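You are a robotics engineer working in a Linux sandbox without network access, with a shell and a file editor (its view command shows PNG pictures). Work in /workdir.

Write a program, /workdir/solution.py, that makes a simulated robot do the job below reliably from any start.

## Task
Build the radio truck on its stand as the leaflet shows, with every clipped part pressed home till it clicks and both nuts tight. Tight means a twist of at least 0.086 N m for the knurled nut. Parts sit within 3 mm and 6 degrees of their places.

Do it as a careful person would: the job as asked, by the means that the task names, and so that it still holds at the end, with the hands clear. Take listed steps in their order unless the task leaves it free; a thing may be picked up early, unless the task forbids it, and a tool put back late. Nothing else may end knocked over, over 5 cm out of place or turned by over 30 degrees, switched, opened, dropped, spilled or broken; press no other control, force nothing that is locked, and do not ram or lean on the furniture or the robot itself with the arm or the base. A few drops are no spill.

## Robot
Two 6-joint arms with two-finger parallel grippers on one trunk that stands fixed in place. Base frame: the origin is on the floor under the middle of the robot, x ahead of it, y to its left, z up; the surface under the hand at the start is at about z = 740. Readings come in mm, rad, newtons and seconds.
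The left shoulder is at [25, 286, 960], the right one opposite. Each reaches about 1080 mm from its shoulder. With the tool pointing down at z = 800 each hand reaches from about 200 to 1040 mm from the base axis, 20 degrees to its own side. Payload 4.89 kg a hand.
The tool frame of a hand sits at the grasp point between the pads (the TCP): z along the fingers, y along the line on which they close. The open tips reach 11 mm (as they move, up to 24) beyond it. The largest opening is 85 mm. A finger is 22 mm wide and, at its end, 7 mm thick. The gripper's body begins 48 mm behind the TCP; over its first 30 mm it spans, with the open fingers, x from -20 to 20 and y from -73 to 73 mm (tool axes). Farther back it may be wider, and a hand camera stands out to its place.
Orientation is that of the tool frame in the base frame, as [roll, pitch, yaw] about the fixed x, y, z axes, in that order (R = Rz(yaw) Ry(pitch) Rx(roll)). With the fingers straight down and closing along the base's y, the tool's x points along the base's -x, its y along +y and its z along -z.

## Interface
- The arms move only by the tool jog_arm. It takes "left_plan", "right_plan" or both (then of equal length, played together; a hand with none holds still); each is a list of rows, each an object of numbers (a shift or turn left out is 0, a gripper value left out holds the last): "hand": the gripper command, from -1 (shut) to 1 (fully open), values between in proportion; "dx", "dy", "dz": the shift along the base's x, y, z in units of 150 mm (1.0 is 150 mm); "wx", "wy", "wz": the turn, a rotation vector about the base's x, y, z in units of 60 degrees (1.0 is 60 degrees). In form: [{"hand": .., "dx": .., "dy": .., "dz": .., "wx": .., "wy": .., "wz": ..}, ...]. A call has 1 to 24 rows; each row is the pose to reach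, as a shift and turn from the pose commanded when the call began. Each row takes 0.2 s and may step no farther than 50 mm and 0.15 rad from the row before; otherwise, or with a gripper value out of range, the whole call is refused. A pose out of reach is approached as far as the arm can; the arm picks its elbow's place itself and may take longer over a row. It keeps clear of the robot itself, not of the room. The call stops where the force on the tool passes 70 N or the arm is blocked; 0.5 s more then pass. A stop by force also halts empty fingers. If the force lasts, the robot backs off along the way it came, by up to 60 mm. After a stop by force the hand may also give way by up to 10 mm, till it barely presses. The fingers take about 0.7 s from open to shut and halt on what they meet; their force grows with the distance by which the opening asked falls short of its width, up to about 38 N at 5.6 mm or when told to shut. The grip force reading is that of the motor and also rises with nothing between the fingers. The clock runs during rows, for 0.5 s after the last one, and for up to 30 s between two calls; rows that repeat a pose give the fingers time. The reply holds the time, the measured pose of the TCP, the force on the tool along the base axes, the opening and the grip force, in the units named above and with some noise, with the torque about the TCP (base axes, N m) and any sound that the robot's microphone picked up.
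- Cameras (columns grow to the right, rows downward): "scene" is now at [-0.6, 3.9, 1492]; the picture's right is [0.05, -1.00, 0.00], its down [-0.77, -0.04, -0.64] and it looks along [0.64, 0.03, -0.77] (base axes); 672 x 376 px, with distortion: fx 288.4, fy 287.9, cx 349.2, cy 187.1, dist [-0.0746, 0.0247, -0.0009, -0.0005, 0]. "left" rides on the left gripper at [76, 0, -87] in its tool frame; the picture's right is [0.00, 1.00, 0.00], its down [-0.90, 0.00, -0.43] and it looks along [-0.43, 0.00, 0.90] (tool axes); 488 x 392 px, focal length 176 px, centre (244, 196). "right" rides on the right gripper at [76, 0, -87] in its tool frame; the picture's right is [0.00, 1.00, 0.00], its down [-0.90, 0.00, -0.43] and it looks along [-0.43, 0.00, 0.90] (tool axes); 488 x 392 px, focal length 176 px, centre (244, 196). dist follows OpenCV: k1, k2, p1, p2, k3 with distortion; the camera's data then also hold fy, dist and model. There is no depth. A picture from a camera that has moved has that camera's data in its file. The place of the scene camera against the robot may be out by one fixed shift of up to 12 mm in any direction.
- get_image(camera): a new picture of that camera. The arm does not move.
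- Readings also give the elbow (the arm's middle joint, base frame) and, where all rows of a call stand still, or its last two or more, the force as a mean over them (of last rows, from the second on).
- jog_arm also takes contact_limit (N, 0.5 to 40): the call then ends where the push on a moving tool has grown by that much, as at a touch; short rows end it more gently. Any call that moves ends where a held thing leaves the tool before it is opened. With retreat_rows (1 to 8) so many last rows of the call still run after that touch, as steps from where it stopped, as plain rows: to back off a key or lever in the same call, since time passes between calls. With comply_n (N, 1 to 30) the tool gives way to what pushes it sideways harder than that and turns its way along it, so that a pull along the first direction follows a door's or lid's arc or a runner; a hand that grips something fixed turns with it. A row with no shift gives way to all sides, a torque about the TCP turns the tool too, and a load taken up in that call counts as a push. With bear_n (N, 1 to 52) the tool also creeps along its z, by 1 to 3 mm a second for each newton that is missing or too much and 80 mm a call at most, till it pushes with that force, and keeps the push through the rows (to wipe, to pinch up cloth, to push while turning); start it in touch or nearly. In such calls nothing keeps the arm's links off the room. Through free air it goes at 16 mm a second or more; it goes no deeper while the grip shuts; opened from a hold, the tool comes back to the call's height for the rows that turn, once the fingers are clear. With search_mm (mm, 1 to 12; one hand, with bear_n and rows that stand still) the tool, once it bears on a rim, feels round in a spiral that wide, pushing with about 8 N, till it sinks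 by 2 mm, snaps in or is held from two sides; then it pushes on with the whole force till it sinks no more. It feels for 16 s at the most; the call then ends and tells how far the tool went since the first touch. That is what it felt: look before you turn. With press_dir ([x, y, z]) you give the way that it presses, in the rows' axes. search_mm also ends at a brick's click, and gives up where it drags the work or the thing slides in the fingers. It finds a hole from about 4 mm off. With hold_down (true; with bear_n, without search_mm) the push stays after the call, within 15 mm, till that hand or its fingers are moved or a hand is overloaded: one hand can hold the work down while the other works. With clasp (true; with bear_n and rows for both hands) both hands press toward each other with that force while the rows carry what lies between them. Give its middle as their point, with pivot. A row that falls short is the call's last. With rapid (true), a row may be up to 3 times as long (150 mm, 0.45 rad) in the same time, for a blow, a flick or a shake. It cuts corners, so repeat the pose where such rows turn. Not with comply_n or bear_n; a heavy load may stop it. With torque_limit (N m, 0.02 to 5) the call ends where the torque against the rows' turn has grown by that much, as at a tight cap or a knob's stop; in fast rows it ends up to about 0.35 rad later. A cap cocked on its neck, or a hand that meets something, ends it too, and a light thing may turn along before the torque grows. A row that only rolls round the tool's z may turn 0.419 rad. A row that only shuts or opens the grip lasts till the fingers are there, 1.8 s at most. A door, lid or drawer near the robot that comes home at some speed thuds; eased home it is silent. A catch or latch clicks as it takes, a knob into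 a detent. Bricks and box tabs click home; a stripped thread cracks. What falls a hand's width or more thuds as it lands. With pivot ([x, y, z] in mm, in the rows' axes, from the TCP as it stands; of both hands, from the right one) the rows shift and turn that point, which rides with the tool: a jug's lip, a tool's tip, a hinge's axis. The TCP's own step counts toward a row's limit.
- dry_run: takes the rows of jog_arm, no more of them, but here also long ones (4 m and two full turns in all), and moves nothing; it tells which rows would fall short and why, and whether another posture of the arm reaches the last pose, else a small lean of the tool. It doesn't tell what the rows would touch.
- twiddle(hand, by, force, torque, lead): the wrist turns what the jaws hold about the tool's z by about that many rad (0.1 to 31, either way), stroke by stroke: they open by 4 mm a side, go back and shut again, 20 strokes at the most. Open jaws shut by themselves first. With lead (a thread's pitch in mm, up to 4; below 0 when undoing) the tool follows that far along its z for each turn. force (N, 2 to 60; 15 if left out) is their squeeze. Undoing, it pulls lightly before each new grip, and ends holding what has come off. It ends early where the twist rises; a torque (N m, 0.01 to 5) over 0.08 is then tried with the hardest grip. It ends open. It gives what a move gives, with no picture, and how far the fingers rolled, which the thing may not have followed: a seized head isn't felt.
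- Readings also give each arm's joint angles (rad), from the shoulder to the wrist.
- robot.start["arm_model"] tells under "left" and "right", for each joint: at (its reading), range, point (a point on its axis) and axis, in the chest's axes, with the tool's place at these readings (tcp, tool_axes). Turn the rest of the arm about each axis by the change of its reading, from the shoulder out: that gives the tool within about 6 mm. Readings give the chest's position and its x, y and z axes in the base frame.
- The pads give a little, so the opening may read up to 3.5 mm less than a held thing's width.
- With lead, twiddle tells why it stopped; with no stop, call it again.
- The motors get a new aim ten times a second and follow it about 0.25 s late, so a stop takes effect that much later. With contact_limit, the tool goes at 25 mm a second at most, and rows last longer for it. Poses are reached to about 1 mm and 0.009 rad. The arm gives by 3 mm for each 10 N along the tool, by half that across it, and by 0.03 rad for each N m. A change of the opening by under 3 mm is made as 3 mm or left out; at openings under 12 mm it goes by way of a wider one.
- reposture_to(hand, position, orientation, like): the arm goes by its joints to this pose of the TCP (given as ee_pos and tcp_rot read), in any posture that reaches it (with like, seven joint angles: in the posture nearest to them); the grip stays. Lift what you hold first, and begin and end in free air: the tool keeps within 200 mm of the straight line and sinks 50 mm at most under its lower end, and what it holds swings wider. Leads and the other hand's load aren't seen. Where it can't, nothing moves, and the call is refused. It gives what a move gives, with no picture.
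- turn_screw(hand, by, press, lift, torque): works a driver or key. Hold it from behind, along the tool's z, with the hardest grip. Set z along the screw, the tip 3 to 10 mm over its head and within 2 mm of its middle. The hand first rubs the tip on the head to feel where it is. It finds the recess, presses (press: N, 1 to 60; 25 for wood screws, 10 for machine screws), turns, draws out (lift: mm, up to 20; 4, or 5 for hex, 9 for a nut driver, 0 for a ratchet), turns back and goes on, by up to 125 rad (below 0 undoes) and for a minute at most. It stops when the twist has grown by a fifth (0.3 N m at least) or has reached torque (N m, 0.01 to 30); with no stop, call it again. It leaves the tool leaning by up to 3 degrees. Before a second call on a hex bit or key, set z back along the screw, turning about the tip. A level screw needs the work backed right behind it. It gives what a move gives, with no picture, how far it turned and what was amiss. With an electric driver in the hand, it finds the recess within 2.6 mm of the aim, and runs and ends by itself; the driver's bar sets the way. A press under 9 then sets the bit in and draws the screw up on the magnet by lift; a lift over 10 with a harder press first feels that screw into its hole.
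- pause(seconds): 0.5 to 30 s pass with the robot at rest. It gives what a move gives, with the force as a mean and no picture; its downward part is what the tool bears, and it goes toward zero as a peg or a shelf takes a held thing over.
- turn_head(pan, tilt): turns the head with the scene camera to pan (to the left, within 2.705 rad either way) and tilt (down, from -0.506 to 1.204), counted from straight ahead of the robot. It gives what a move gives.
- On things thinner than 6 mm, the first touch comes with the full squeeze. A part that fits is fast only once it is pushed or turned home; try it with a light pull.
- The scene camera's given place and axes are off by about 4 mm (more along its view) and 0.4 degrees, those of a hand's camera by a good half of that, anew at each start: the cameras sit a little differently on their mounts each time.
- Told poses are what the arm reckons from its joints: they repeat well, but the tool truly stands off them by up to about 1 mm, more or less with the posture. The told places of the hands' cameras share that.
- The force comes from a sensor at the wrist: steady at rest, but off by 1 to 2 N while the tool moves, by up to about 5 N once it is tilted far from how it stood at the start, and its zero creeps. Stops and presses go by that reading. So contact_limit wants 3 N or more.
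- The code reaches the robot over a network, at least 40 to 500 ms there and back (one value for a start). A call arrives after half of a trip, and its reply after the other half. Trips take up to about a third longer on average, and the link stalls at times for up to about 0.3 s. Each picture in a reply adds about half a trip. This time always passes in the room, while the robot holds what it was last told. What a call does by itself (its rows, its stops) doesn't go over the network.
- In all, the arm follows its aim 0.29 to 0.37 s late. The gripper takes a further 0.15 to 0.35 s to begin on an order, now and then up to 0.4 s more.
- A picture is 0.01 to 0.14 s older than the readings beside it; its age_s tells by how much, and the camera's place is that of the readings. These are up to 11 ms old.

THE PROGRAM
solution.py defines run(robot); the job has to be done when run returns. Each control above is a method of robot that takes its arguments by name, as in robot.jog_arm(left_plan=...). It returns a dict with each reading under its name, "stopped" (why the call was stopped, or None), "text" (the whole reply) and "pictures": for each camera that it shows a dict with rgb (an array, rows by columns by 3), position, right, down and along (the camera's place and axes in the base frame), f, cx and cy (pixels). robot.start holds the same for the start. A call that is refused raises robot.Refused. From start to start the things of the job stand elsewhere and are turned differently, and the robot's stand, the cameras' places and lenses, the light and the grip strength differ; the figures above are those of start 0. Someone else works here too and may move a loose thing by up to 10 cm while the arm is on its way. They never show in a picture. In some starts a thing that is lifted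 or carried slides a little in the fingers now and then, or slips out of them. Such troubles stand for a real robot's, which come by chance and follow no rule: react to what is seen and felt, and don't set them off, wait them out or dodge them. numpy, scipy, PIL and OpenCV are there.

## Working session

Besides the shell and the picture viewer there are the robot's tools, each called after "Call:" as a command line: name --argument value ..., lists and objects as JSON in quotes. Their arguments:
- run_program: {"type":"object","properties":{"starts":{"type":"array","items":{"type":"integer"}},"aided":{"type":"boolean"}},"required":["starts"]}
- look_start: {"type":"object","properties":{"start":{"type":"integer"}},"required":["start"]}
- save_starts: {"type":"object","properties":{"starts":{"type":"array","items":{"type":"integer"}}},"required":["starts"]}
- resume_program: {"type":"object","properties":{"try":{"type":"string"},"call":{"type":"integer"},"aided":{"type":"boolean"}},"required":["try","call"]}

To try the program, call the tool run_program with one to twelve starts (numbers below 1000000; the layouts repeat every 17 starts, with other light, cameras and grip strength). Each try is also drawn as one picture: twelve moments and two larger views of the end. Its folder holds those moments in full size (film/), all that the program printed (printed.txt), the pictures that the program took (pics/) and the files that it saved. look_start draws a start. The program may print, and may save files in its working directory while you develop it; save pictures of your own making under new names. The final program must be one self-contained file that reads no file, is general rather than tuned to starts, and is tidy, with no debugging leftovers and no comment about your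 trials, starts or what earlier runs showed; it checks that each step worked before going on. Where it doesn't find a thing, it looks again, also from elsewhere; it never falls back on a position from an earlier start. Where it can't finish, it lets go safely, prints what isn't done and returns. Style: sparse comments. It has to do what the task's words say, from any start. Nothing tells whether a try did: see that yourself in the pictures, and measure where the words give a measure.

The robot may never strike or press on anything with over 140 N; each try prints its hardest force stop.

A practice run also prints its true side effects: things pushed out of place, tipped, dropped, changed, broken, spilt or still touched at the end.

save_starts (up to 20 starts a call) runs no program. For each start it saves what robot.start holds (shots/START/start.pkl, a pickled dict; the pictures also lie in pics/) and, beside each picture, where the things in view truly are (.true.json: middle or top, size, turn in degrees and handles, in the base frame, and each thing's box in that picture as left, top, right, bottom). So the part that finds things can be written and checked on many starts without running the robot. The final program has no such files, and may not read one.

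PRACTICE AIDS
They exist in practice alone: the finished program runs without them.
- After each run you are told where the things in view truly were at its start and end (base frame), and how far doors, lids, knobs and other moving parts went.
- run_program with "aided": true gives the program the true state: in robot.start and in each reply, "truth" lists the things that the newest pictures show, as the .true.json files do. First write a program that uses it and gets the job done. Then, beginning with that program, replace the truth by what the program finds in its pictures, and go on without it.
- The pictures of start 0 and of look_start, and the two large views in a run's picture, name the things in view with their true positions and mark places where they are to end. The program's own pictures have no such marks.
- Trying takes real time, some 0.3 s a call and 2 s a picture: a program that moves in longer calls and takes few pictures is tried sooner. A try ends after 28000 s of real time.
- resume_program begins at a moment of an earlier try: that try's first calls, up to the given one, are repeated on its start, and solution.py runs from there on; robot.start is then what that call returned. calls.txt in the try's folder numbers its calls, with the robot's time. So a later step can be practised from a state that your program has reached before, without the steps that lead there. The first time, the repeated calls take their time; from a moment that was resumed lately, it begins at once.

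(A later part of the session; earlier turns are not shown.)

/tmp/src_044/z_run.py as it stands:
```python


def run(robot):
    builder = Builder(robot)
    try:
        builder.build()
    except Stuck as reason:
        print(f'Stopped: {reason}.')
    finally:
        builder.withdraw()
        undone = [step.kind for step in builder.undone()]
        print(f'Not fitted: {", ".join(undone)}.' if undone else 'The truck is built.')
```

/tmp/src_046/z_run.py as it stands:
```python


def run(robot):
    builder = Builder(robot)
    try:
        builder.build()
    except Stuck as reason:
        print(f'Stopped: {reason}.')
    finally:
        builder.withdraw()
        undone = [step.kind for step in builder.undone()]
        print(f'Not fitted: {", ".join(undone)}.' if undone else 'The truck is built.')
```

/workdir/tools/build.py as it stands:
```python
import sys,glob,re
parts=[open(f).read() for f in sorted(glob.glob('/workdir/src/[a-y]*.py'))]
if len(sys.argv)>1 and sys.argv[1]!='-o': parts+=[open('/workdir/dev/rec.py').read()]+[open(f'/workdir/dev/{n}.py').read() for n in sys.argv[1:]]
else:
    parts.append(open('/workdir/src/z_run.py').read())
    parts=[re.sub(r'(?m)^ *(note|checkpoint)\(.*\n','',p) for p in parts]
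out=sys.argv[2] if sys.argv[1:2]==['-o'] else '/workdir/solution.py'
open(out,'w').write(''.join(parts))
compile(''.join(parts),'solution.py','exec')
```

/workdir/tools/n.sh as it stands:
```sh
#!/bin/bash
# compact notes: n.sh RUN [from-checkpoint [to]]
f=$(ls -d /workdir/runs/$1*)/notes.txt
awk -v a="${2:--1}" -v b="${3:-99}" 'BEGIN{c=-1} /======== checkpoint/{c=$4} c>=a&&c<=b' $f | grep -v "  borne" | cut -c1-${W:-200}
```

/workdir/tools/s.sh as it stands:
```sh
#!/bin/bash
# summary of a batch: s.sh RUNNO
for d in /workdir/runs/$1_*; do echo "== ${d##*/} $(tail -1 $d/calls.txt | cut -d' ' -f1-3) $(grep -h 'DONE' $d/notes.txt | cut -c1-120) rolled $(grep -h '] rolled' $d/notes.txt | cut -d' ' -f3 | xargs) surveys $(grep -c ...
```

```bash
cd /workdir; cat /tmp/sa.txt; pgrep -af nut_test; awk -F'[][]' '$2>=1405 && $2<=1480' runs/046_start310/notes.txt | cut -c1-170 | grep -v "settled"; awk -F'[][]' '$2>=670 && $2<=692' runs/046_start310/notes.txt | cut -c1-170
```

```text
156 [-0.1 -0.  -1. ] [651.8  93.3 787.9] [175.    1.5 -44.2] 0.56 0.33
156 [-0.1 -0.1 -1. ] [651.8  93.2 787.8] [175.5   0.7 -46.8] 0.56 0.33
156 [-0.8 -0.6  0.1] [652.2  93.8 785.8] [-79.9 -73.2 119.9] 0.53 0.39
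156 [-0.1 -0.  -1. ] [651.6  93.3 787.9] [174.2   3.8 -46.2] 0.56 0.34
174 [-0.8 -0.6  0. ] [624.8 -77.5 762. ] [ 90.  -83.8 -50.3] 0.74 0.89
174 [-0.8 -0.6  0. ] [624.8 -77.5 762. ] [ 90.  -11.4 -50.3] 0.74 0.89
174 [-0.8 -0.6  0. ] [624.8 -77.5 762. ] [ 90.  -83.5 -50.2] 0.74 0.89
174 [-0.8 -0.6  0. ] [624.8 -77.5 761.9] [ 90.   33.3 -50.3] 0.74 0.89
47 [[0.53, 0.74, 0.85], [0.33, 0.74, 0.9]]
[1407] gripped 14.0 14 [0.5 -0. -0.1] [0.1 0.4 0.8]
[1411] held 265 stopper [-0.1 0. 0.4 -0. -0.1 0. ] s0.52 l15 [0. 0.] first 0.06
[1411] truck [0.9 0.2 0.2 0. -0. -0.1] s0.38 l910
[1413] touch [0.7 -0.1 9.1] [1.5 0.7 5. ]
[1414] > jog_arm {'bear_n': 8, 'search_mm': 3}  | the left tool went since the first touch: [1.8, -1.1, -0.1]
[1414] SEARCHED [2.6 -1.1 1.7] [-3. 8.5 9.9]
[1415] borne 11 [-104.8 3.4 74.2] [179. -0.8 -90. ] [-3.3 8.4 10.1]
[1422] fingertips [-0.1 0.6 2. ] [-0.5 0.1 2.1]
[1423] borne 12 [-106.6 0. 83.3] [179.9 -0. -90.6] [-2.4 0.9 11.7]
[1424] borne 16 [-106.6 0. 83.2] [179.9 0.1 -90.6] [-2. 1.2 15.4]
[1425] borne 20 [-106.5 0.3 83.3] [179.8 0.2 -90.6] [-2.4 1.7 19. ]
[1426] > jog_arm {'bear_n': 24}  | heard: snap
[1426] borne 24 [-106.8 0.1 82.2] [179.8 0.2 -90.6] [-3.1 1.9 20.8]
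[1428] ======== checkpoint 15 stopper cpu 374
[1438] examine stopper [266, 267, 268] [-334.9 -33.1 -20. ] [-90. -84.9 -169.9] s0.59 m0.55 moved 0.4
[1438] rival lamp bar s0.21 m-0.49 l170 -5.3
[1438] -- lay open stopper left [-22.7 0. 8.7] [180. -67.5 0. ] 14 11.2
[1442] hover 269 [0.6 0.2 0. -0. 0. -0. ] s0.56 l25 [0.4 0. ]
[1445] gripped 14.0 14 [-0.1 0. 0.3] [-0.3 1.3 1.1]
[1449] held 270 stopper [-0.7 -0. -0.3 -0. 0.8 -0. ] s0.67 l15 [0.6 0. ] first 0.21
[1451] put [-336. -30.3 -17.6] [-0. 22.8 -90. ] [-0.1 0.1 -0.4] [0.2 -1.2 0.1]
[1463] examine stopper [271, 272, 273] [-336.6 -27.1 -20. ] [0. -0. 52.3] s0.65 m0.46 moved 4.0
[1463] rival lamp bar s0.18 m-0.57 l210 -5.2
[1463] -- mount stopper left [0. 0. 21.5] [180. 0. 0.] 14 2.5
[1467] hover 274 [0.3 0.1 -0. 0. -0. -0. ] s0.67 l22 [0.5 0. ]
[1470] gripped 13.6 14 [-0.1 -0. -0.4] [0.5 0.5 1. ]
[1474] held 275 stopper [-0.1 0. 0.4 0. -0.2 0. ] s0.47 l15 [0.1 0. ] first 0.18
[1474] truck [0. -0.4 0. 0. 0. -0.3] s0.42 l891
[1476] touch [0.1 -0.3 9.5] [-0.6 0.5 5. ]
[1477] > jog_arm {'bear_n': 8, 'search_mm': 3} stopped in row 5 (left hand): it sank and bears again, or is held from two sides | the left tool went since the first touch
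[1477] SEARCHED [0.3 -0.1 1.8] [0. 0.5 1.8]
[1478] borne 11 [104.1 0.1 73.8] [179.8 0.4 -120.1] [-2.1 1.7 12.3]
[680] examine servo [144, 145, 146] [-68.2 131.9 -20.9] [90. 0. 44.9] s0.58 m0.87 moved 0.3
[680] -- lay open servo left [0. 22.2 -3. ] [90. -90. 0.] 23 3.0
[684] hover 147 [0.2 0.1 -0. 0. -0. -0. ] s0.53 l72 [0.9 0. ]
[687] gripped 0.0 23 [-0.3 0. -0.5] [0.5 0.2 1.6]
[689] !! TROUBLE the fingers did not close on the servo
```

```bash
cd /workdir; tools/py tools/build.py full; tools/py tools/lint.py solution.py | grep -v "unused local" | head -3
```

```text
undefined solid .top
undefined place .top
unused def restore
```

Call:
run_program --starts '[212,213,214,215,216,217,218,219,220,221,222,223]'

```text
start 212: the program ran to its end; ended at 3986 s after 2264 calls; force stops 0; side effects: none; picture: runs/047_start212/film.png
truly, at the start (base frame, mm): geared axle middle [533.0, 550.0, 770.0], turned -69.0 degrees; plain axle middle [725.0, 300.0, 784.0], turned -90.0 degrees; battery pack middle [586.0, 159.0, 763.0], turned 165.0 degrees; battery strap middle [719.0, 104.0, 760.0], turned -13.0 degrees; truck body middle [783.0, -406.0, 784.0], turned 135.0 degrees; truck motor middle [761.0, 403.0, 766.0], turned 77.0 degrees; axle keeper middle [489.0, 172.0, 759.0], turned -76.0 degrees; axle keeper middle [832.0, 310.0, 750.0], turned 4.0 degrees; steering servo middle [487.0, 67.0, 751.0], turned -7.0 degrees; receiver middle [459.0, 284.0, 748.0], turned 12.0 degrees; knurled nut middle [729.0, 6.0, 760.0], turned -70.0 degrees; knurled nut middle [461.0, -133.0, 746.0], turned 141.0 degrees; bumper middle [557.0, -36.0, 762.0], turned 153.0 degrees; bumper middle [730.0, -179.0, 762.0], turned -6.0 degrees; post stopper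 middle [683.0, -211.0, 761.0], turned 149.0 degrees; post stopper middle [795.0, 138.0, 761.0], turned 96.0 degrees
truly, at the end (base frame, mm): geared axle middle [632.0, 78.0, 794.0], turned -89.0 degrees; plain axle middle [634.0, -95.0, 794.0], turned 91.0 degrees; battery pack middle [633.0, -2.0, 790.0], turned 91.0 degrees; battery strap middle [634.0, -2.0, 806.0], turned -90.0 degrees; truck body middle [783.0, -406.0, 784.0], turned 135.0 degrees; truck motor middle [633.0, 58.0, 794.0], turned -90.0 degrees; axle keeper middle [633.0, 78.0, 809.0], turned -90.0 degrees; axle keeper middle [633.0, -95.0, 809.0], turned -89.0 degrees; steering servo middle [617.0, -65.0, 796.0], turned -90.0 degrees; receiver middle [648.0, -65.0, 789.0], turned 91.0 degrees; knurled nut middle [633.0, -41.0, 809.0], turned 158.0 degrees; bumper middle [447.0, -33.0, 748.0], turned -180.0 degrees; bumper middle [632.0, 119.0, 789.0], turned 90.0 degrees; post stopper middle [795.0, 138.0, 761.0], turned 96.0 degrees; spoiler middle [476.0, -324.0, 757.0], turned -49.0 degrees; lamp bar middle [621.0, -395.0, 760.0], turned 135.0 degrees
undone ['bumper', 'body', 'stopper', 'stopper', 'aerial', 'lamp bar', 'spoiler']

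start 213: the program ran to its end; ended at 1937 s after 937 calls; force stops 0; side effects: none; picture: runs/047_start213/film.png
truly, at the start (base frame, mm): geared axle middle [775.0, 265.0, 784.0], turned -90.0 degrees; plain axle middle [550.0, 223.0, 778.0], turned 119.0 degrees; battery pack middle [798.0, 461.0, 763.0], turned 74.0 degrees; battery strap middle [802.0, 49.0, 760.0], turned 58.0 degrees; truck body middle [793.0, -265.0, 784.0], turned -90.0 degrees; truck motor middle [518.0, 328.0, 752.0], turned 65.0 degrees; axle keeper middle [593.0, 26.0, 766.0], turned -73.0 degrees; axle keeper middle [510.0, 392.0, 752.0], turned -76.0 degrees; steering servo middle [801.0, 399.0, 760.0], turned -121.0 degrees; receiver middle [699.0, 516.0, 748.0], turned -79.0 degrees; knurled nut middle [658.0, -139.0, 760.0], turned 120.0 degrees; knurled nut middle [852.0, -262.0, 760.0], turned 95.0 degrees; bumper middle [609.0, 105.0, 762.0], turned -175.0 degrees; bumper middle [537.0, -182.0, 756.0], turned 55.0 degrees; post stopper middle [563.0, -66.0, 761.0], turned 98.0 degrees; post stopper middle [518.0, 60.0, 747.0], turned -7.0 degrees
truly, at the end (base frame, mm): geared axle middle [683.0, 128.0, 794.0], turned -90.0 degrees; plain axle middle [683.0, -44.0, 794.0], turned 90.0 degrees; truck body middle [683.0, 41.0, 831.0], turned -90.0 degrees; bumper middle [683.0, 169.0, 789.0], turned -90.0 degrees; bumper middle [683.0, -89.0, 789.0], turned 90.0 degrees; post stopper middle [683.0, -64.0, 832.0], turned -9.0 degrees; spoiler middle [683.0, 117.0, 842.0], turned -90.0 degrees; lamp bar middle [683.0, 37.0, 861.0], turned -91.0 degrees; aerial tube middle [710.0, -25.0, 888.0], turned -54.0 degrees
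undone []

start 214: the program ran to its end; ended at 2144 s after 969 calls; force stops 0; side effects: none; picture: runs/047_start214/film.png
truly, at the start (base frame, mm): geared axle middle [675.0, 315.0, 784.0], turned -90.0 degrees; plain axle middle [418.0, 406.0, 770.0], turned 170.0 degrees; battery pack middle [558.0, 475.0, 763.0], turned 111.0 degrees; battery strap middle [661.0, 155.0, 760.0], turned -88.0 degrees; truck body middle [753.0, -172.0, 784.0], turned 179.0 degrees; truck motor middle [678.0, 569.0, 761.0], turned 165.0 degrees; axle keeper middle [469.0, 298.0, 759.0], turned 89.0 degrees; axle keeper middle [646.0, 409.0, 766.0], turned -50.0 degrees; steering servo middle [565.0, 535.0, 760.0], turned -20.0 degrees; receiver middle [776.0, 337.0, 748.0], turned 0.0 degrees; knurled nut middle [663.0, -96.0, 760.0], turned 127.0 degrees; knurled nut middle [543.0, -77.0, 760.0], turned -111.0 degrees; bumper middle [553.0, -148.0, 762.0], turned -118.0 degrees; bumper middle [435.0, -249.0, 748.0], turned 30.0 degrees; post stopper middle [722.0, 139.0, 761.0], turned 133.0 degrees; post stopper middle [467.0, 161.0, 761.0], turned 78.0 degrees
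truly, at the end (base frame, mm): geared axle middle [581.0, 178.0, 794.0], turned -89.0 degrees; plain axle middle [584.0, 5.0, 794.0], turned 91.0 degrees; truck body middle [583.0, 89.0, 831.0], turned -90.0 degrees; bumper middle [582.0, 219.0, 789.0], turned 91.0 degrees; bumper middle [584.0, -39.0, 789.0], turned -90.0 degrees; post stopper middle [582.0, 196.0, 832.0], turned 147.0 degrees; post stopper middle [584.0, -14.0, 832.0], turned 60.0 degrees; spoiler middle [582.0, 165.0, 842.0], turned -90.0 degrees; lamp bar middle [583.0, 85.0, 861.0], turned -89.0 degrees; aerial tube middle [610.0, 23.0, 888.0], turned -137.0 degrees
undone []

start 215: the program ran to its end; ended at 2182 s after 1097 calls; force stops 0; side effects: none; picture: runs/047_start215/film.png
truly, at the start (base frame, mm): geared axle middle [675.0, 215.0, 784.0], turned -90.0 degrees; plain axle middle [541.0, 469.0, 778.0], turned 141.0 degrees; battery pack middle [689.0, 382.0, 763.0], turned -84.0 degrees; battery strap middle [688.0, 113.0, 760.0], turned -170.0 degrees; truck body middle [776.0, -345.0, 782.0], turned 47.0 degrees; truck motor middle [780.0, 282.0, 752.0], turned -104.0 degrees; axle keeper middle [428.0, 115.0, 759.0], turned -76.0 degrees; axle keeper middle [399.0, 182.0, 752.0], turned 116.0 degrees; steering servo middle [654.0, 470.0, 746.0], turned -146.0 degrees; receiver middle [483.0, 345.0, 762.0], turned -100.0 degrees; knurled nut middle [348.0, -27.0, 746.0], turned -177.0 degrees; knurled nut middle [478.0, 175.0, 760.0], turned 83.0 degrees; bumper middle [415.0, -104.0, 748.0], turned -109.0 degrees; bumper middle [434.0, -362.0, 748.0], turned 28.0 degrees; post stopper middle [417.0, -152.0, 747.0], turned 38.0 degrees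; post stopper middle [468.0, -301.0, 761.0], turned 49.0 degrees
truly, at the end (base frame, mm): geared axle middle [582.0, 79.0, 794.0], turned -89.0 degrees; plain axle middle [583.0, -94.0, 794.0], turned 91.0 degrees; truck body middle [583.0, -9.0, 831.0], turned -90.0 degrees; bumper middle [582.0, 120.0, 789.0], turned 90.0 degrees; bumper middle [584.0, -138.0, 789.0], turned 90.0 degrees; post stopper middle [583.0, 97.0, 832.0], turned 46.0 degrees; post stopper middle [584.0, -113.0, 832.0], turned 86.0 degrees; spoiler middle [583.0, 67.0, 842.0], turned -90.0 degrees; lamp bar middle [583.0, -13.0, 861.0], turned -90.0 degrees; aerial tube middle [610.0, -75.0, 888.0], turned 142.0 degrees
undone []

start 216: the program ran to its end; ended at 2377 s after 1238 calls; force stops 0; side effects: none; picture: runs/047_start216/film.png
truly, at the start (base frame, mm): geared axle middle [757.0, 412.0, 784.0], turned -6.0 degrees; plain axle middle [789.0, 196.0, 784.0], turned 175.0 degrees; battery pack middle [764.0, 527.0, 763.0], turned -77.0 degrees; battery strap middle [560.0, 73.0, 760.0], turned -107.0 degrees; truck body middle [793.0, -215.0, 784.0], turned -90.0 degrees; truck motor middle [501.0, 234.0, 752.0], turned -32.0 degrees; axle keeper middle [498.0, 52.0, 752.0], turned 168.0 degrees; axle keeper middle [582.0, 520.0, 766.0], turned -67.0 degrees; steering servo middle [711.0, 553.0, 751.0], turned -178.0 degrees; receiver middle [542.0, 169.0, 748.0], turned -99.0 degrees; knurled nut middle [636.0, 172.0, 760.0], turned 160.0 degrees; knurled nut middle [611.0, -5.0, 760.0], turned -12.0 degrees; bumper middle [666.0, -236.0, 762.0], turned 140.0 degrees; bumper middle [799.0, 53.0, 762.0], turned 33.0 degrees; post stopper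 middle [632.0, -45.0, 761.0], turned -128.0 degrees; post stopper middle [673.0, -160.0, 761.0], turned 144.0 degrees
truly, at the end (base frame, mm): geared axle middle [683.0, 178.0, 794.0], turned -90.0 degrees; plain axle middle [684.0, 5.0, 794.0], turned 91.0 degrees; battery pack middle [683.0, 98.0, 790.0], turned 90.0 degrees; battery strap middle [683.0, 98.0, 806.0], turned -90.0 degrees; truck body middle [683.0, 90.0, 831.0], turned -90.0 degrees; truck motor middle [684.0, 158.0, 794.0], turned -90.0 degrees; axle keeper middle [683.0, 5.0, 809.0], turned 90.0 degrees; steering servo middle [667.0, 35.0, 796.0], turned -90.0 degrees; receiver middle [698.0, 35.0, 789.0], turned 90.0 degrees; knurled nut middle [683.0, 59.0, 809.0], turned -158.0 degrees; bumper middle [683.0, -39.0, 789.0], turned 90.0 degrees; bumper middle [684.0, 219.0, 789.0], turned 90.0 degrees; spoiler middle [683.0, 166.0, 842.0], turned -90.0 degrees; lamp bar middle [683.0, 86.0, 861.0], turned -90.0 degrees; aerial tube middle [710.0, 24.0, 888.0], turned 63.0 degrees
undone []

start 217: the program ran to its end; ended at 2428 s after 1040 calls; force stops 0; side effects: none; picture: runs/047_start217/film.png
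truly, at the start (base frame, mm): geared axle middle [825.0, 315.0, 784.0], turned -90.0 degrees; plain axle middle [825.0, 400.0, 784.0], turned -90.0 degrees; battery pack middle [553.0, 410.0, 749.0], turned 27.0 degrees; battery strap middle [807.0, 210.0, 760.0], turned 121.0 degrees; truck body middle [922.0, -247.0, 783.0], turned 38.0 degrees; truck motor middle [752.0, 510.0, 766.0], turned -34.0 degrees; axle keeper middle [842.0, 487.0, 766.0], turned 133.0 degrees; axle keeper middle [615.0, 298.0, 766.0], turned 15.0 degrees; steering servo middle [677.0, 485.0, 760.0], turned -19.0 degrees; receiver middle [655.0, 555.0, 748.0], turned -70.0 degrees; knurled nut middle [696.0, 319.0, 760.0], turned 110.0 degrees; knurled nut middle [518.0, 97.0, 746.0], turned 136.0 degrees; bumper middle [553.0, -103.0, 748.0], turned -32.0 degrees; bumper middle [590.0, 116.0, 756.0], turned 136.0 degrees; post stopper middle [653.0, 232.0, 761.0], turned -129.0 degrees; post stopper middle [666.0, 122.0, 761.0], turned -59.0 degrees
truly, at the end (base frame, mm): geared axle middle [733.0, 173.0, 794.0], turned -90.0 degrees; plain axle middle [734.0, 0.0, 796.0], turned 90.0 degrees; truck body middle [733.0, 85.0, 833.0], turned -90.0 degrees; bumper middle [733.0, 213.0, 789.0], turned -90.0 degrees; bumper middle [733.0, -45.0, 792.0], turned 89.0 degrees; post stopper middle [733.0, 191.0, 833.0], turned -88.0 degrees; spoiler middle [733.0, 161.0, 843.0], turned -89.0 degrees; lamp bar middle [733.0, 81.0, 863.0], turned -90.0 degrees; aerial tube middle [761.0, 19.0, 890.0], turned -174.0 degrees
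undone []

start 218: the program ran to its end; ended at 2614 s after 998 calls; force stops 0; side effects: none; picture: runs/047_start218/film.png
truly, at the start (base frame, mm): geared axle middle [725.0, 265.0, 784.0], turned -90.0 degrees; plain axle middle [771.0, 393.0, 784.0], turned 41.0 degrees; battery pack middle [482.0, 448.0, 749.0], turned 88.0 degrees; battery strap middle [567.0, -61.0, 760.0], turned 91.0 degrees; truck body middle [743.0, -265.0, 784.0], turned -90.0 degrees; truck motor middle [633.0, 414.0, 766.0], turned 167.0 degrees; axle keeper middle [444.0, 219.0, 750.0], turned 141.0 degrees; axle keeper middle [754.0, 189.0, 766.0], turned 91.0 degrees; steering servo middle [493.0, 302.0, 751.0], turned 108.0 degrees; receiver middle [475.0, 109.0, 748.0], turned 27.0 degrees; knurled nut middle [695.0, 212.0, 760.0], turned 156.0 degrees; knurled nut middle [767.0, 127.0, 760.0], turned -130.0 degrees; bumper middle [480.0, 33.0, 755.0], turned -50.0 degrees; bumper middle [710.0, -14.0, 762.0], turned -129.0 degrees; post stopper middle [498.0, -99.0, 747.0], turned 93.0 degrees; post stopper middle [788.0, -2.0, 761.0], turned -32.0 degrees
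truly, at the end (base frame, mm): geared axle middle [633.0, 129.0, 794.0], turned -90.0 degrees; plain axle middle [633.0, -45.0, 794.0], turned -90.0 degrees; battery pack middle [633.0, 49.0, 790.0], turned -90.0 degrees; battery strap middle [633.0, 48.0, 806.0], turned -90.0 degrees; truck body middle [634.0, 40.0, 831.0], turned -90.0 degrees; axle keeper middle [633.0, -45.0, 809.0], turned 90.0 degrees; steering servo middle [617.0, -15.0, 796.0], turned -90.0 degrees; receiver middle [648.0, -15.0, 789.0], turned -90.0 degrees; knurled nut middle [633.0, 9.0, 809.0], turned 58.0 degrees; bumper middle [633.0, -89.0, 789.0], turned -90.0 degrees; bumper middle [634.0, 169.0, 789.0], turned -90.0 degrees; post stopper middle [633.0, -64.0, 832.0], turned 76.0 degrees; post stopper middle [634.0, 146.0, 832.0], turned -29.0 degrees; spoiler middle [634.0, 116.0, 842.0], turned -90.0 degrees; lamp bar middle [634.0, 36.0, 861.0], turned -91.0 degrees; aerial tube middle [660.0, -26.0, 888.0], turned -151.0 degrees
undone []

start 219: the program ran to its end; ended at 2073 s after 1029 calls; force stops 0; side effects: none; picture: runs/047_start219/film.png
truly, at the start (base frame, mm): geared axle middle [725.0, 215.0, 784.0], turned -90.0 degrees; plain axle middle [566.0, 248.0, 784.0], turned 70.0 degrees; battery pack middle [599.0, 487.0, 749.0], turned 155.0 degrees; battery strap middle [718.0, 77.0, 760.0], turned 59.0 degrees; truck body middle [743.0, -315.0, 784.0], turned -90.0 degrees; truck motor middle [539.0, 139.0, 766.0], turned 123.0 degrees; axle keeper middle [489.0, 341.0, 759.0], turned -88.0 degrees; axle keeper middle [781.0, 381.0, 766.0], turned 21.0 degrees; steering servo middle [513.0, 69.0, 760.0], turned -99.0 degrees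; receiver middle [635.0, 353.0, 762.0], turned -115.0 degrees; knurled nut middle [488.0, 4.0, 746.0], turned 153.0 degrees; knurled nut middle [679.0, -299.0, 760.0], turned -140.0 degrees; bumper middle [533.0, -438.0, 762.0], turned 162.0 degrees; bumper middle [826.0, -301.0, 756.0], turned -58.0 degrees; post stopper middle [584.0, -8.0, 761.0], turned 61.0 degrees; post stopper middle [512.0, -355.0, 761.0], turned 97.0 degrees
truly, at the end (base frame, mm): geared axle middle [632.0, 78.0, 794.0], turned -89.0 degrees; plain axle middle [634.0, -95.0, 794.0], turned -89.0 degrees; truck body middle [633.0, -10.0, 831.0], turned -90.0 degrees; bumper middle [634.0, -139.0, 789.0], turned -89.0 degrees; bumper middle [632.0, 119.0, 789.0], turned 91.0 degrees; post stopper middle [634.0, -114.0, 832.0], turned 6.0 degrees; spoiler middle [632.0, 66.0, 842.0], turned -90.0 degrees; lamp bar middle [633.0, -14.0, 861.0], turned -90.0 degrees; aerial tube middle [660.0, -75.0, 888.0], turned -25.0 degrees
undone []

start 220: the program ran to its end; ended at 1983 s after 995 calls; force stops 0; side effects: none; picture: runs/047_start220/film.png
truly, at the start (base frame, mm): geared axle middle [788.0, 351.0, 784.0], turned 151.0 degrees; plain axle middle [445.0, 358.0, 770.0], turned 168.0 degrees; battery pack middle [726.0, 484.0, 763.0], turned 122.0 degrees; battery strap middle [796.0, 58.0, 760.0], turned -96.0 degrees; truck body middle [819.0, -318.0, 783.0], turned 126.0 degrees; truck motor middle [652.0, 516.0, 752.0], turned -67.0 degrees; axle keeper middle [510.0, 93.0, 759.0], turned 64.0 degrees; axle keeper middle [581.0, 513.0, 750.0], turned -92.0 degrees; steering servo middle [554.0, 354.0, 760.0], turned -149.0 degrees; receiver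 middle [726.0, 88.0, 762.0], turned -99.0 degrees; knurled nut middle [793.0, -119.0, 760.0], turned -45.0 degrees; knurled nut middle [507.0, 16.0, 760.0], turned 57.0 degrees; bumper middle [542.0, -361.0, 762.0], turned -57.0 degrees; bumper middle [594.0, -237.0, 762.0], turned 88.0 degrees; post stopper middle [640.0, -136.0, 761.0], turned -173.0 degrees; post stopper middle [776.0, 177.0, 761.0], turned -118.0 degrees
truly, at the end (base frame, mm): geared axle middle [632.0, 128.0, 794.0], turned -90.0 degrees; plain axle middle [633.0, -45.0, 794.0], turned 90.0 degrees; truck body middle [633.0, 40.0, 831.0], turned -90.0 degrees; bumper middle [632.0, -89.0, 789.0], turned 90.0 degrees; bumper middle [634.0, 169.0, 789.0], turned -90.0 degrees; post stopper middle [633.0, 146.0, 832.0], turned -103.0 degrees; spoiler middle [633.0, 116.0, 842.0], turned -90.0 degrees; lamp bar middle [633.0, 36.0, 861.0], turned -90.0 degrees; aerial tube middle [659.0, -26.0, 888.0], turned -44.0 degrees
undone []

start 221: the program ran to its end; ended at 2413 s after 1068 calls; force stops 0; side effects: none; picture: runs/047_start221/film.png
truly, at the start (base frame, mm): geared axle middle [643.0, 257.0, 784.0], turned -7.0 degrees; plain axle middle [546.0, 477.0, 778.0], turned -17.0 degrees; battery pack middle [450.0, 255.0, 762.0], turned 134.0 degrees; battery strap middle [750.0, 391.0, 760.0], turned -97.0 degrees; truck body middle [783.0, -307.0, 780.0], turned -119.0 degrees; truck motor middle [472.0, 368.0, 766.0], turned 88.0 degrees; axle keeper middle [499.0, 95.0, 766.0], turned 31.0 degrees; axle keeper middle [467.0, 470.0, 759.0], turned 171.0 degrees; steering servo middle [427.0, 333.0, 755.0], turned 109.0 degrees; receiver middle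 [429.0, 75.0, 748.0], turned 174.0 degrees; knurled nut middle [406.0, -38.0, 746.0], turned 69.0 degrees; knurled nut middle [639.0, -17.0, 760.0], turned 81.0 degrees; bumper middle [559.0, -204.0, 762.0], turned 159.0 degrees; bumper middle [449.0, -282.0, 760.0], turned -71.0 degrees; post stopper middle [640.0, -230.0, 761.0], turned 103.0 degrees; post stopper middle [495.0, -32.0, 761.0], turned 117.0 degrees
truly, at the end (base frame, mm): geared axle middle [582.0, 128.0, 794.0], turned -90.0 degrees; plain axle middle [584.0, -45.0, 794.0], turned -90.0 degrees; battery pack middle [582.0, 48.0, 790.0], turned 90.0 degrees; battery strap middle [583.0, 47.0, 806.0], turned 90.0 degrees; truck body middle [583.0, 39.0, 831.0], turned -90.0 degrees; truck motor middle [583.0, 108.0, 794.0], turned -90.0 degrees; axle keeper middle [583.0, -45.0, 809.0], turned -90.0 degrees; axle keeper middle [583.0, 128.0, 809.0], turned 90.0 degrees; receiver middle [598.0, -15.0, 789.0], turned 90.0 degrees; knurled nut middle [583.0, 87.0, 809.0], turned 107.0 degrees; bumper middle [583.0, -89.0, 789.0], turned 90.0 degrees; bumper middle [583.0, 169.0, 789.0], turned 90.0 degrees; post stopper middle [583.0, -64.0, 832.0], turned 16.0 degrees; post stopper middle [583.0, 146.0, 832.0], turned -147.0 degrees; spoiler middle [583.0, 115.0, 842.0], turned -90.0 degrees; lamp bar middle [583.0, 35.0, 861.0], turned -90.0 degrees
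undone []

start 222: the program ran to its end; ended at 3230 s after 1845 calls; force stops 0; side effects: none; picture: runs/047_start222/film.png
truly, at the start (base frame, mm): geared axle middle [725.0, 215.0, 784.0], turned -90.0 degrees; plain axle middle [815.0, 314.0, 778.0], turned 109.0 degrees; battery pack middle [461.0, 206.0, 749.0], turned -16.0 degrees; battery strap middle [735.0, -126.0, 760.0], turned -53.0 degrees; truck body middle [816.0, -341.0, 783.0], turned 136.0 degrees; truck motor middle [531.0, 364.0, 766.0], turned -42.0 degrees; axle keeper middle [469.0, -25.0, 752.0], turned -46.0 degrees; axle keeper middle [597.0, 427.0, 759.0], turned -164.0 degrees; steering servo middle [466.0, 277.0, 746.0], turned -147.0 degrees; receiver middle [545.0, 16.0, 762.0], turned -95.0 degrees; knurled nut middle [458.0, 156.0, 746.0], turned 66.0 degrees; knurled nut middle [672.0, -309.0, 760.0], turned 179.0 degrees; bumper middle [487.0, -257.0, 748.0], turned 3.0 degrees; bumper middle [541.0, -409.0, 762.0], turned 6.0 degrees; post stopper middle [560.0, 107.0, 761.0], turned 151.0 degrees; spoiler middle [641.0, -389.0, 771.0], turned 158.0 degrees
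truly, at the end (base frame, mm): geared axle middle [553.0, 89.0, 784.0], turned -93.0 degrees; plain axle middle [541.0, -84.0, 782.0], turned 86.0 degrees; truck body middle [546.0, 1.0, 820.0], turned -94.0 degrees; bumper middle [555.0, 130.0, 779.0], turned 87.0 degrees; bumper middle [538.0, -128.0, 777.0], turned 86.0 degrees; spoiler middle [641.0, -389.0, 771.0], turned 158.0 degrees; lamp bar middle [492.0, -149.0, 755.0], turned 99.0 degrees; aerial tube middle [567.0, -67.0, 877.0], turned 98.0 degrees
undone ['aerial', 'lamp bar', 'spoiler']

start 223: the program ran to its end; ended at 2975 s after 1317 calls; force stops 0; side effects: none; picture: runs/047_start223/film.png
truly, at the start (base frame, mm): geared axle middle [450.0, 191.0, 770.0], turned -166.0 degrees; plain axle middle [725.0, 300.0, 784.0], turned -90.0 degrees; battery pack middle [477.0, 384.0, 756.0], turned 49.0 degrees; battery strap middle [545.0, 30.0, 760.0], turned 58.0 degrees; truck body middle [743.0, -315.0, 784.0], turned -90.0 degrees; truck motor middle [750.0, 372.0, 766.0], turned 170.0 degrees; axle keeper middle [675.0, 440.0, 759.0], turned 130.0 degrees; axle keeper middle [587.0, 200.0, 766.0], turned 165.0 degrees; steering servo middle [501.0, 457.0, 746.0], turned -9.0 degrees; receiver middle [546.0, 464.0, 753.0], turned 161.0 degrees; knurled nut middle [543.0, 145.0, 760.0], turned 79.0 degrees; knurled nut middle [576.0, -252.0, 760.0], turned -41.0 degrees; bumper middle [477.0, 7.0, 748.0], turned -37.0 degrees; bumper middle [479.0, -89.0, 749.0], turned 65.0 degrees; post stopper middle [792.0, -66.0, 761.0], turned 94.0 degrees; post stopper middle [678.0, -313.0, 761.0], turned 129.0 degrees
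truly, at the end (base frame, mm): geared axle middle [633.0, 78.0, 794.0], turned -90.0 degrees; plain axle middle [633.0, -95.0, 794.0], turned 90.0 degrees; battery pack middle [634.0, -2.0, 790.0], turned -90.0 degrees; battery strap middle [633.0, -2.0, 806.0], turned -89.0 degrees; truck body middle [634.0, -10.0, 831.0], turned -90.0 degrees; axle keeper middle [634.0, 78.0, 809.0], turned 90.0 degrees; knurled nut middle [633.0, 37.0, 809.0], turned -25.0 degrees; bumper middle [634.0, 119.0, 789.0], turned -90.0 degrees; bumper middle [633.0, -139.0, 789.0], turned 90.0 degrees; post stopper middle [634.0, 96.0, 832.0], turned 101.0 degrees; post stopper middle [633.0, -114.0, 832.0], turned 70.0 degrees; spoiler middle [634.0, 66.0, 842.0], turned -90.0 degrees; lamp bar middle [634.0, -14.0, 861.0], turned -90.0 degrees; aerial tube middle [661.0, -76.0, 888.0], turned -61.0 degrees
undone []
```

```bash
cd /workdir; W=120 N=10 tools/s.sh 047
```

```text
== 047_start212 2264 3985.7 s [2264] DONE ['bumper', 'body', 'stopper', 'stopper', 'aerial', 'lamp bar', 'spoiler'] cpu 378 rolled 37.8 38.2 surveys 13
[184] !! TROUBLE the geared axle has slipped in the fingers
[467] !! TROUBLE the receiver has slipped in the fingers
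[581] > jog_arm {} stopped in row 14 (left hand): the held thing left the tool | heard: thud
[581] !! TROUBLE the receiver has slipped in the fingers
[2261] !! END Traceback (most recent call last): File "solution.py", line 2145, in go try: k.build() ~~~~~~~^^ File "sol
== 047_start213 937 1936.9 s [937] DONE [] cpu 234 rolled 38.1 38.4 surveys 1
== 047_start214 969 2144.3 s [969] DONE [] cpu 256 rolled 38.3 38.3 surveys 1
== 047_start215 1097 2182.3 s [1097] DONE [] cpu 272 rolled 37.9 37.9 surveys 2
[873] > jog_arm {} stopped in row 5 (right hand): the held thing left the tool | heard: thud
[873] !! TROUBLE the aerial has slipped in the fingers
== 047_start216 1237 2376.7 s [1237] DONE [] cpu 292 rolled 37.8 37.7 surveys 3
[291] > jog_arm {} stopped in row 8 (left hand): the held thing left the tool | heard: thud
[291] !! TROUBLE the keeper has slipped in the fingers
[599] !! TROUBLE the battery has slipped in the fingers
[1156] off aim [-0.3 -0.5 -4.1 0.1 0.1 0.1] [-1. 0. -2.2]
[1168] off aim [202.9 147.9 148.6 -44.7 0.1 -114.5] [0.5 -0.1 0.4]
[1168] !! TROUBLE the robot refused a move: row 1 steps farther than a row can; nothing moved
== 047_start217 1040 2427.6 s [1040] DONE [] cpu 257 rolled 38.1 38.1 surveys 1
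[921] !! TAKE OFF aerial
[936] !! TROUBLE there is no room to take the aerial
== 047_start218 998 2614.1 s [998] DONE [] cpu 257 rolled 37.8 38.0 surveys 1
== 047_start219 1029 2072.9 s [1029] DONE [] cpu 262 rolled 37.8 37.8 surveys 1
[962] off aim [0. 0.1 -4.5 0.1 0.2 -0. ] [0. 0.6 -2.1]
== 047_start220 995 1983.2 s [995] DONE [] cpu 281 rolled 37.8 37.8 surveys 1
== 047_start221 1068 2412.5 s [1068] DONE [] cpu 291 rolled 38.1 38.2 surveys 2
[113] !! TROUBLE the motor has been moved
== 047_start222 1845 3229.7 s [1845] DONE ['aerial', 'lamp bar', 'spoiler'] cpu 667 rolled 37.9 38.0 surveys 8
[373] !! TROUBLE the keeper has been moved
[1108] !! TROUBLE the right arm has no clear way
[1149] off aim [1.2 -3.5 6. 0.7 0.1 0.1] [0.9 -15.2 13. ]
[1153] off aim [-1.7 3.8 -6.3 -0.6 0.6 0.2] [-1.6 -1. 0.6]
[1179] off aim [2.3 -5. 15.3 2.1 -2. -1.9] [7.8 -13.5 26.4]
[1182] off aim [-2.4 4.6 -15.4 3. -0.9 2.1] [2.7 -0.6 0.3]
[1218] !! TROUBLE the left arm has no clear way
[1843] !! END Traceback (most recent call last): File "solution.py", line 2145, in go try: k.build() ~~~~~~~^^ File "sol
== 047_start223 1317 2974.9 s [1317] DONE [] cpu 320 rolled 37.8 38.2 surveys 3
[119] > jog_arm {} stopped in row 11 (left hand): the held thing left the tool | heard: thud
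[119] !! TROUBLE the motor has slipped in the fingers
[711] !! TROUBLE the nut has been moved
[1016] !! TAKE OFF bumper
```

```bash
cd /workdir; W=175 tools/n.sh 047_start222 13 | grep -v "settled\|rival" | head -90
```

```text
[955] ======== checkpoint 13 body cpu 249
[966] examine body [178, 179, 180] [331.2 183.8 -3.9] [4.8 -5.1 -134.1] s0.56 m0.70 moved 0.9
[966] -- mount body right [1. 0. 25.9] [180. 7.5 0. ] 56 2.2
[970] truck [0.3 0.8 -0.1 -0. -0. 0.1] s0.60 l1549
[974] hover 182 [0. -0. -0.1 0. -0.1 0. ] s0.50 l417 [0.9 0.1]
[977] gripped 56.2 56 [-0.1 0. 0.2] [-1.6 -1.3 1.1]
[982] held 183 body [0.1 0. -0.1 -0.1 -0.1 0. ] s0.48 l333 [0.8 0.1] first 0.00
[984] touch [0.4 -0.3 16.2] [-0.6 0.2 0.6]
[985] > jog_arm {'bear_n': 8, 'search_mm': 3} stopped in row 5 (right hand): it sank and bears again, or is held from two sides | the right tool went since the first touch: [-
[985] SEARCHED [-0.1 -1.6 -0. ] [-1.4 0. 1.3]
[989] seated body 184 [-0.6 -1.5 -0.4 0.3 -1.8 -0.5] s0.47 l406 set()
[989] ======== checkpoint 14 stopper cpu 257
[1002] examine stopper [185, 186, 187] [-336. -66.2 -19.6] [0. 0. -13.1] s0.83 m0.69 moved 0.3
[1002] -- mount stopper left [0. 0. 21.5] [180. 0. 0.] 13.4 2.1
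[1006] hover 188 [0.5 -0.3 0. -0. 0. 0. ] s0.85 l22 [0.7 0. ]
[1010] gripped 13.7 13.4 [-0.5 0. 0.8] [2.4 0.1 -0.1]
[1014] held 189 stopper [0.2 -0. -0.2 -0. -0.5 -0. ] s0.73 l14 [0. 0.] first 0.00
[1014] truck [0.8 -0.6 0.1 -0. -0. -0.2] s0.51 l734
[1016] touch [0.7 0.1 1.9] [1.8 0.4 5.2]
[1017] borne 11 [-106.2 0.6 74.6] [-179.8 -0.2 -120.4] [0.5 0.9 11.4]
[1024] fingertips [-0.5 0.2 1.4] [2.3 0. 1.5]
[1025] borne 12 [-106.2 -0.4 82.2] [180. 0.2 -119.5] [-0.1 1.1 11.1]
[1026] borne 16 [-106.2 -0.4 82.1] [180. 0.2 -119.5] [-1.1 1.4 15.4]
[1027] borne 20 [-106.2 -0.2 82. ] [180. 0.3 -119.5] [-2.4 2.2 21.6]
[1028] > jog_arm {'bear_n': 24}  | heard: snap
[1028] borne 24 [-106.1 -0.4 81. ] [180. 0.2 -119.5] [-2.8 2.5 23.9]
[1030] ======== checkpoint 15 stopper cpu 262
[1042] examine stopper [190, 191, 192] [312.1 -54.4 -19.7] [-0. -0. -5.9] s0.85 m0.53 moved 1.4
[1042] -- mount stopper right [0. 0. 21.5] [180. 0. 0.] 13.4 2.6
[1046] hover 193 [0.5 0.2 0. -0. -0. 0. ] s0.82 l22 [0.5 0. ]
[1049] gripped 13.7 13.4 [0.1 -0. 0.6] [-1.8 -0.1 1. ]
[1053] held 194 stopper [-0.1 -0. -0.4 -0. 0.2 -0. ] s0.68 l14 [0.2 0. ] first 0.00
[1053] truck [-0.3 -0.4 0.1 0. 0. -0.4] s0.50 l840
[1055] touch [0.1 0.3 9.4] [-2.4 -0.8 6. ]
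[1056] > jog_arm {'bear_n': 8, 'search_mm': 3} stopped in row 5 (right hand): it sank and bears again, or is held from two sides | the right tool went since the first touch: [
[1056] SEARCHED [-0.6 0.9 2.4] [-0.9 -1.1 2.6]
[1057] borne 11 [103.1 -0.4 74.7] [-179.6 0.6 -60.1] [-3.2 -2.1 12.9]
[1064] fingertips [-0.1 0.1 1.5] [-1.5 -0.6 2.4]
[1065] borne 12 [103.9 0.1 82.3] [-179.9 0.2 -59.6] [-3.7 -1.8 12.1]
[1066] borne 16 [103.9 0.1 82.2] [-179.9 0.4 -59.6] [-2.4 -1.9 16.4]
[1067] borne 20 [103.8 0.1 82. ] [-179.9 0.5 -59.6] [-3.2 -2.4 20.6]
[1068] > jog_arm {'bear_n': 24}  | heard: snap
[1068] borne 24 [104.2 0.4 81.1] [-179.9 0.2 -59.6] [-6.4 -2.5 23. ]
[1070] ======== checkpoint 16 aerial cpu 270
[1080] examine aerial [195, 196, 197] [255.5 17. -26.8] [-0. 0. 0.6] s0.71 m-0.46 moved 0.5
[1080] -- mount aerial left [-5.6 0. 43.7] [180. -15. 0.] 8.2 8.9
[1087] hover 198 [0.2 -0. -0. -0.1 0. -0. ] s0.72 l59 [0.3 0. ]
[1090] gripped 8.9 8.2 [0.4 -0. -1.6] [2.5 -1.2 0.5]
[1097] > dry_run {}  | right hand would fall short: row 10, 11, 12, 13, 14, 15, 16 (row 10: the arm would meet the other arm; short by 33.0 mm and 0.017 rad; no clear posture 
[1098] > dry_run {}  | right hand would fall short: row 10, 11, 12, 13, 14, 15, 16, 17 (row 10: the arm would meet the other arm; short by 31.0 mm and 0.017 rad; no clear post
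[1099] > dry_run {}  | right hand would fall short: row 10, 11, 12, 13, 14, 15, 16, 17, 18 (row 10: the arm would meet the other arm; short by 20.0 mm and 0.017 rad; no clear 
[1100] > dry_run {}  | right hand would fall short: row 10, 11, 12, 13, 14, 15, 16, 17, 18 (row 10: the arm would meet the other arm; short by 23.0 mm and 0.017 rad; no clear 
[1101] > dry_run {}  | right hand would fall short: row 12, 13, 14, 15, 16, 17, 18 (row 12: the arm would meet the other arm; short by 39.0 mm and 0.017 rad; no clear posture 
[1102] > dry_run {}  | right hand would fall short: row 12, 13, 14, 15, 16, 17, 18, 19 (row 12: the arm would meet the other arm; short by 29.0 mm and 0.017 rad; no clear post
[1103] > dry_run {}  | right hand would fall short: row 9, 10, 11, 12 (row 9: the arm would meet the other arm; short by 48.0 mm and 0.017 rad; no clear posture reaches the la
[1104] > dry_run {}  | right hand would fall short: row 13, 14, 15, 16, 17, 18, 19, 20, 21 (row 13: the arm would meet the other arm; short by 29.0 mm and 0.017 rad; no clear 
[1105] > dry_run {}  | right hand would fall short: row 14, 15, 16, 17, 18, 19, 20, 21 (row 14: the arm would meet the other arm; short by 47.0 mm and 0.035 rad; no clear post
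[1106] > dry_run {}  | right hand would fall short: row 9, 10, 11, 12 (row 9: the arm would meet the other arm; short by 32.0 mm and 0.017 rad; no clear posture reaches the la
[1107] > dry_run {}  | right hand would fall short: row 11, 12, 13, 14, 15, 16, 17, 18 (row 11: the arm would meet the other arm; short by 5.0 mm and 0.0 rad; no clear posture
[1108] > dry_run {}  | right hand would fall short: row 9, 10, 11, 12 (row 9: the arm would meet the other arm; short by 52.0 mm and 0.035 rad; no clear posture reaches the la
[1108] !! TROUBLE the right arm has no clear way
[1133] followed truck [-0.7 0.8 -0.1 -0. -0. 0.2] 0.53
[1149] off aim [1.2 -3.5 6. 0.7 0.1 0.1] [0.9 -15.2 13. ]
[1153] off aim [-1.7 3.8 -6.3 -0.6 0.6 0.2] [-1.6 -1. 0.6]
[1179] off aim [2.3 -5. 15.3 2.1 -2. -1.9] [7.8 -13.5 26.4]
[1182] off aim [-2.4 4.6 -15.4 3. -0.9 2.1] [2.7 -0.6 0.3]
[1206] standing aerial 0.1
[1206] SURVEY 199 228 [('spoiler', [378, 9, -1]), ('lamp bar', [139, -142, -26]), ('aerial', [-584, -329, -32])]
[1207] > dry_run {}  | left hand would fall short: row 15, 16, 17 (row 15: the arm would meet the robot's body; short by 42.0 mm and 0.017 rad; no clear posture reaches the la
[1208] > dry_run {}  | left hand would fall short: row 18, 19, 20, 21, 22 (row 18: the arm would meet the robot's body; short by 4.0 mm and 0.0 rad; no clear posture reaches t
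[1209] > dry_run {}  | left hand would fall short: row 11, 12, 13 (row 11: the arm would meet the robot's body; short by 31.0 mm and 0.0 rad; no clear posture reaches the last
[1210] > dry_run {}  | left hand would fall short: row 18, 19, 20, 21 (row 18: the arm would meet the robot's body; short by 45.0 mm and 0.0 rad; no clear posture reaches the 
[1211] > dry_run {}  | left hand would fall short: row 17, 18, 19, 20 (row 17: the arm would meet the robot's body; short by 4.0 mm and 0.0 rad; no clear posture reaches the l
[1212] > dry_run {}  | left hand would fall short: row 10, 11, 12 (row 10: the arm would meet the robot's body; short by 28.0 mm and 0.017 rad; no clear posture reaches the la
[1213] > dry_run {}  | left hand would fall short: row 18, 19, 20, 21, 22 (row 18: the arm would meet the robot's body; short by 38.0 mm and 0.0 rad; no clear posture reaches 
[1214] > dry_run {}  | left hand would fall short: row 16, 17, 18, 19, 20 (row 16: the arm would meet the robot's body; short by 10.0 mm and 0.0 rad; no clear posture reaches 
[1215] > dry_run {}  | left hand would fall short: row 18, 19, 20, 21, 22 (row 18: the arm would meet the robot's body; short by 15.0 mm and 0.017 rad; no clear posture reache
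[1216] > dry_run {}  | left hand would fall short: row 18, 19, 20, 21 (row 18: the arm would meet the robot's body; short by 46.0 mm and 0.0 rad; no clear posture reaches the 
[1217] > dry_run {}  | left hand would fall short: row 12, 13 (row 12: the arm would meet the robot's body; short by 85.0 mm and 0.035 rad; no clear posture reaches the last p
[1218] > dry_run {}  | left hand would fall short: row 16, 17, 18, 19 (row 16: the arm would meet the robot's body; short by 4.0 mm and 0.0 rad; no clear posture reaches the l
[1218] !! TROUBLE the left arm has no clear way
[1226] examine aerial [229, 230, 231] [-593.5 -283.2 -36.9] [17.3 -90. 52.6] s0.13 m-0.16 moved 33.8
[1246] followed truck [-59.9 5.3 0.1 -0. -0. -0.1] 0.18
[1318] standing aerial 0.11
[1318] SURVEY 232 261 [('spoiler', [380, 6, 0]), ('lamp bar', [139, -142, -26]), ('aerial', [65, -156, -8])]
[1329] examine aerial [262, 263, 264] [31.3 -105.2 -14.6] [-36.2 -76.9 171.4] s0.26 m-0.61 moved 12.3
[1348] followed truck [-48.8 16.3 -0.1 -0. 0. -0.2] 0.2
[1453] standing aerial 0.1
[1453] SURVEY 265 304 [('spoiler', [378, 7, 1]), ('lamp bar', [140, -143, -26]), ('aerial', [47, -95, -7])]
[1464] examine aerial [305, 306, 307] [108.7 -77.4 7.5] [-155.1 -66.2 168.9] s0.24 m-0.49 moved 9.7
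```

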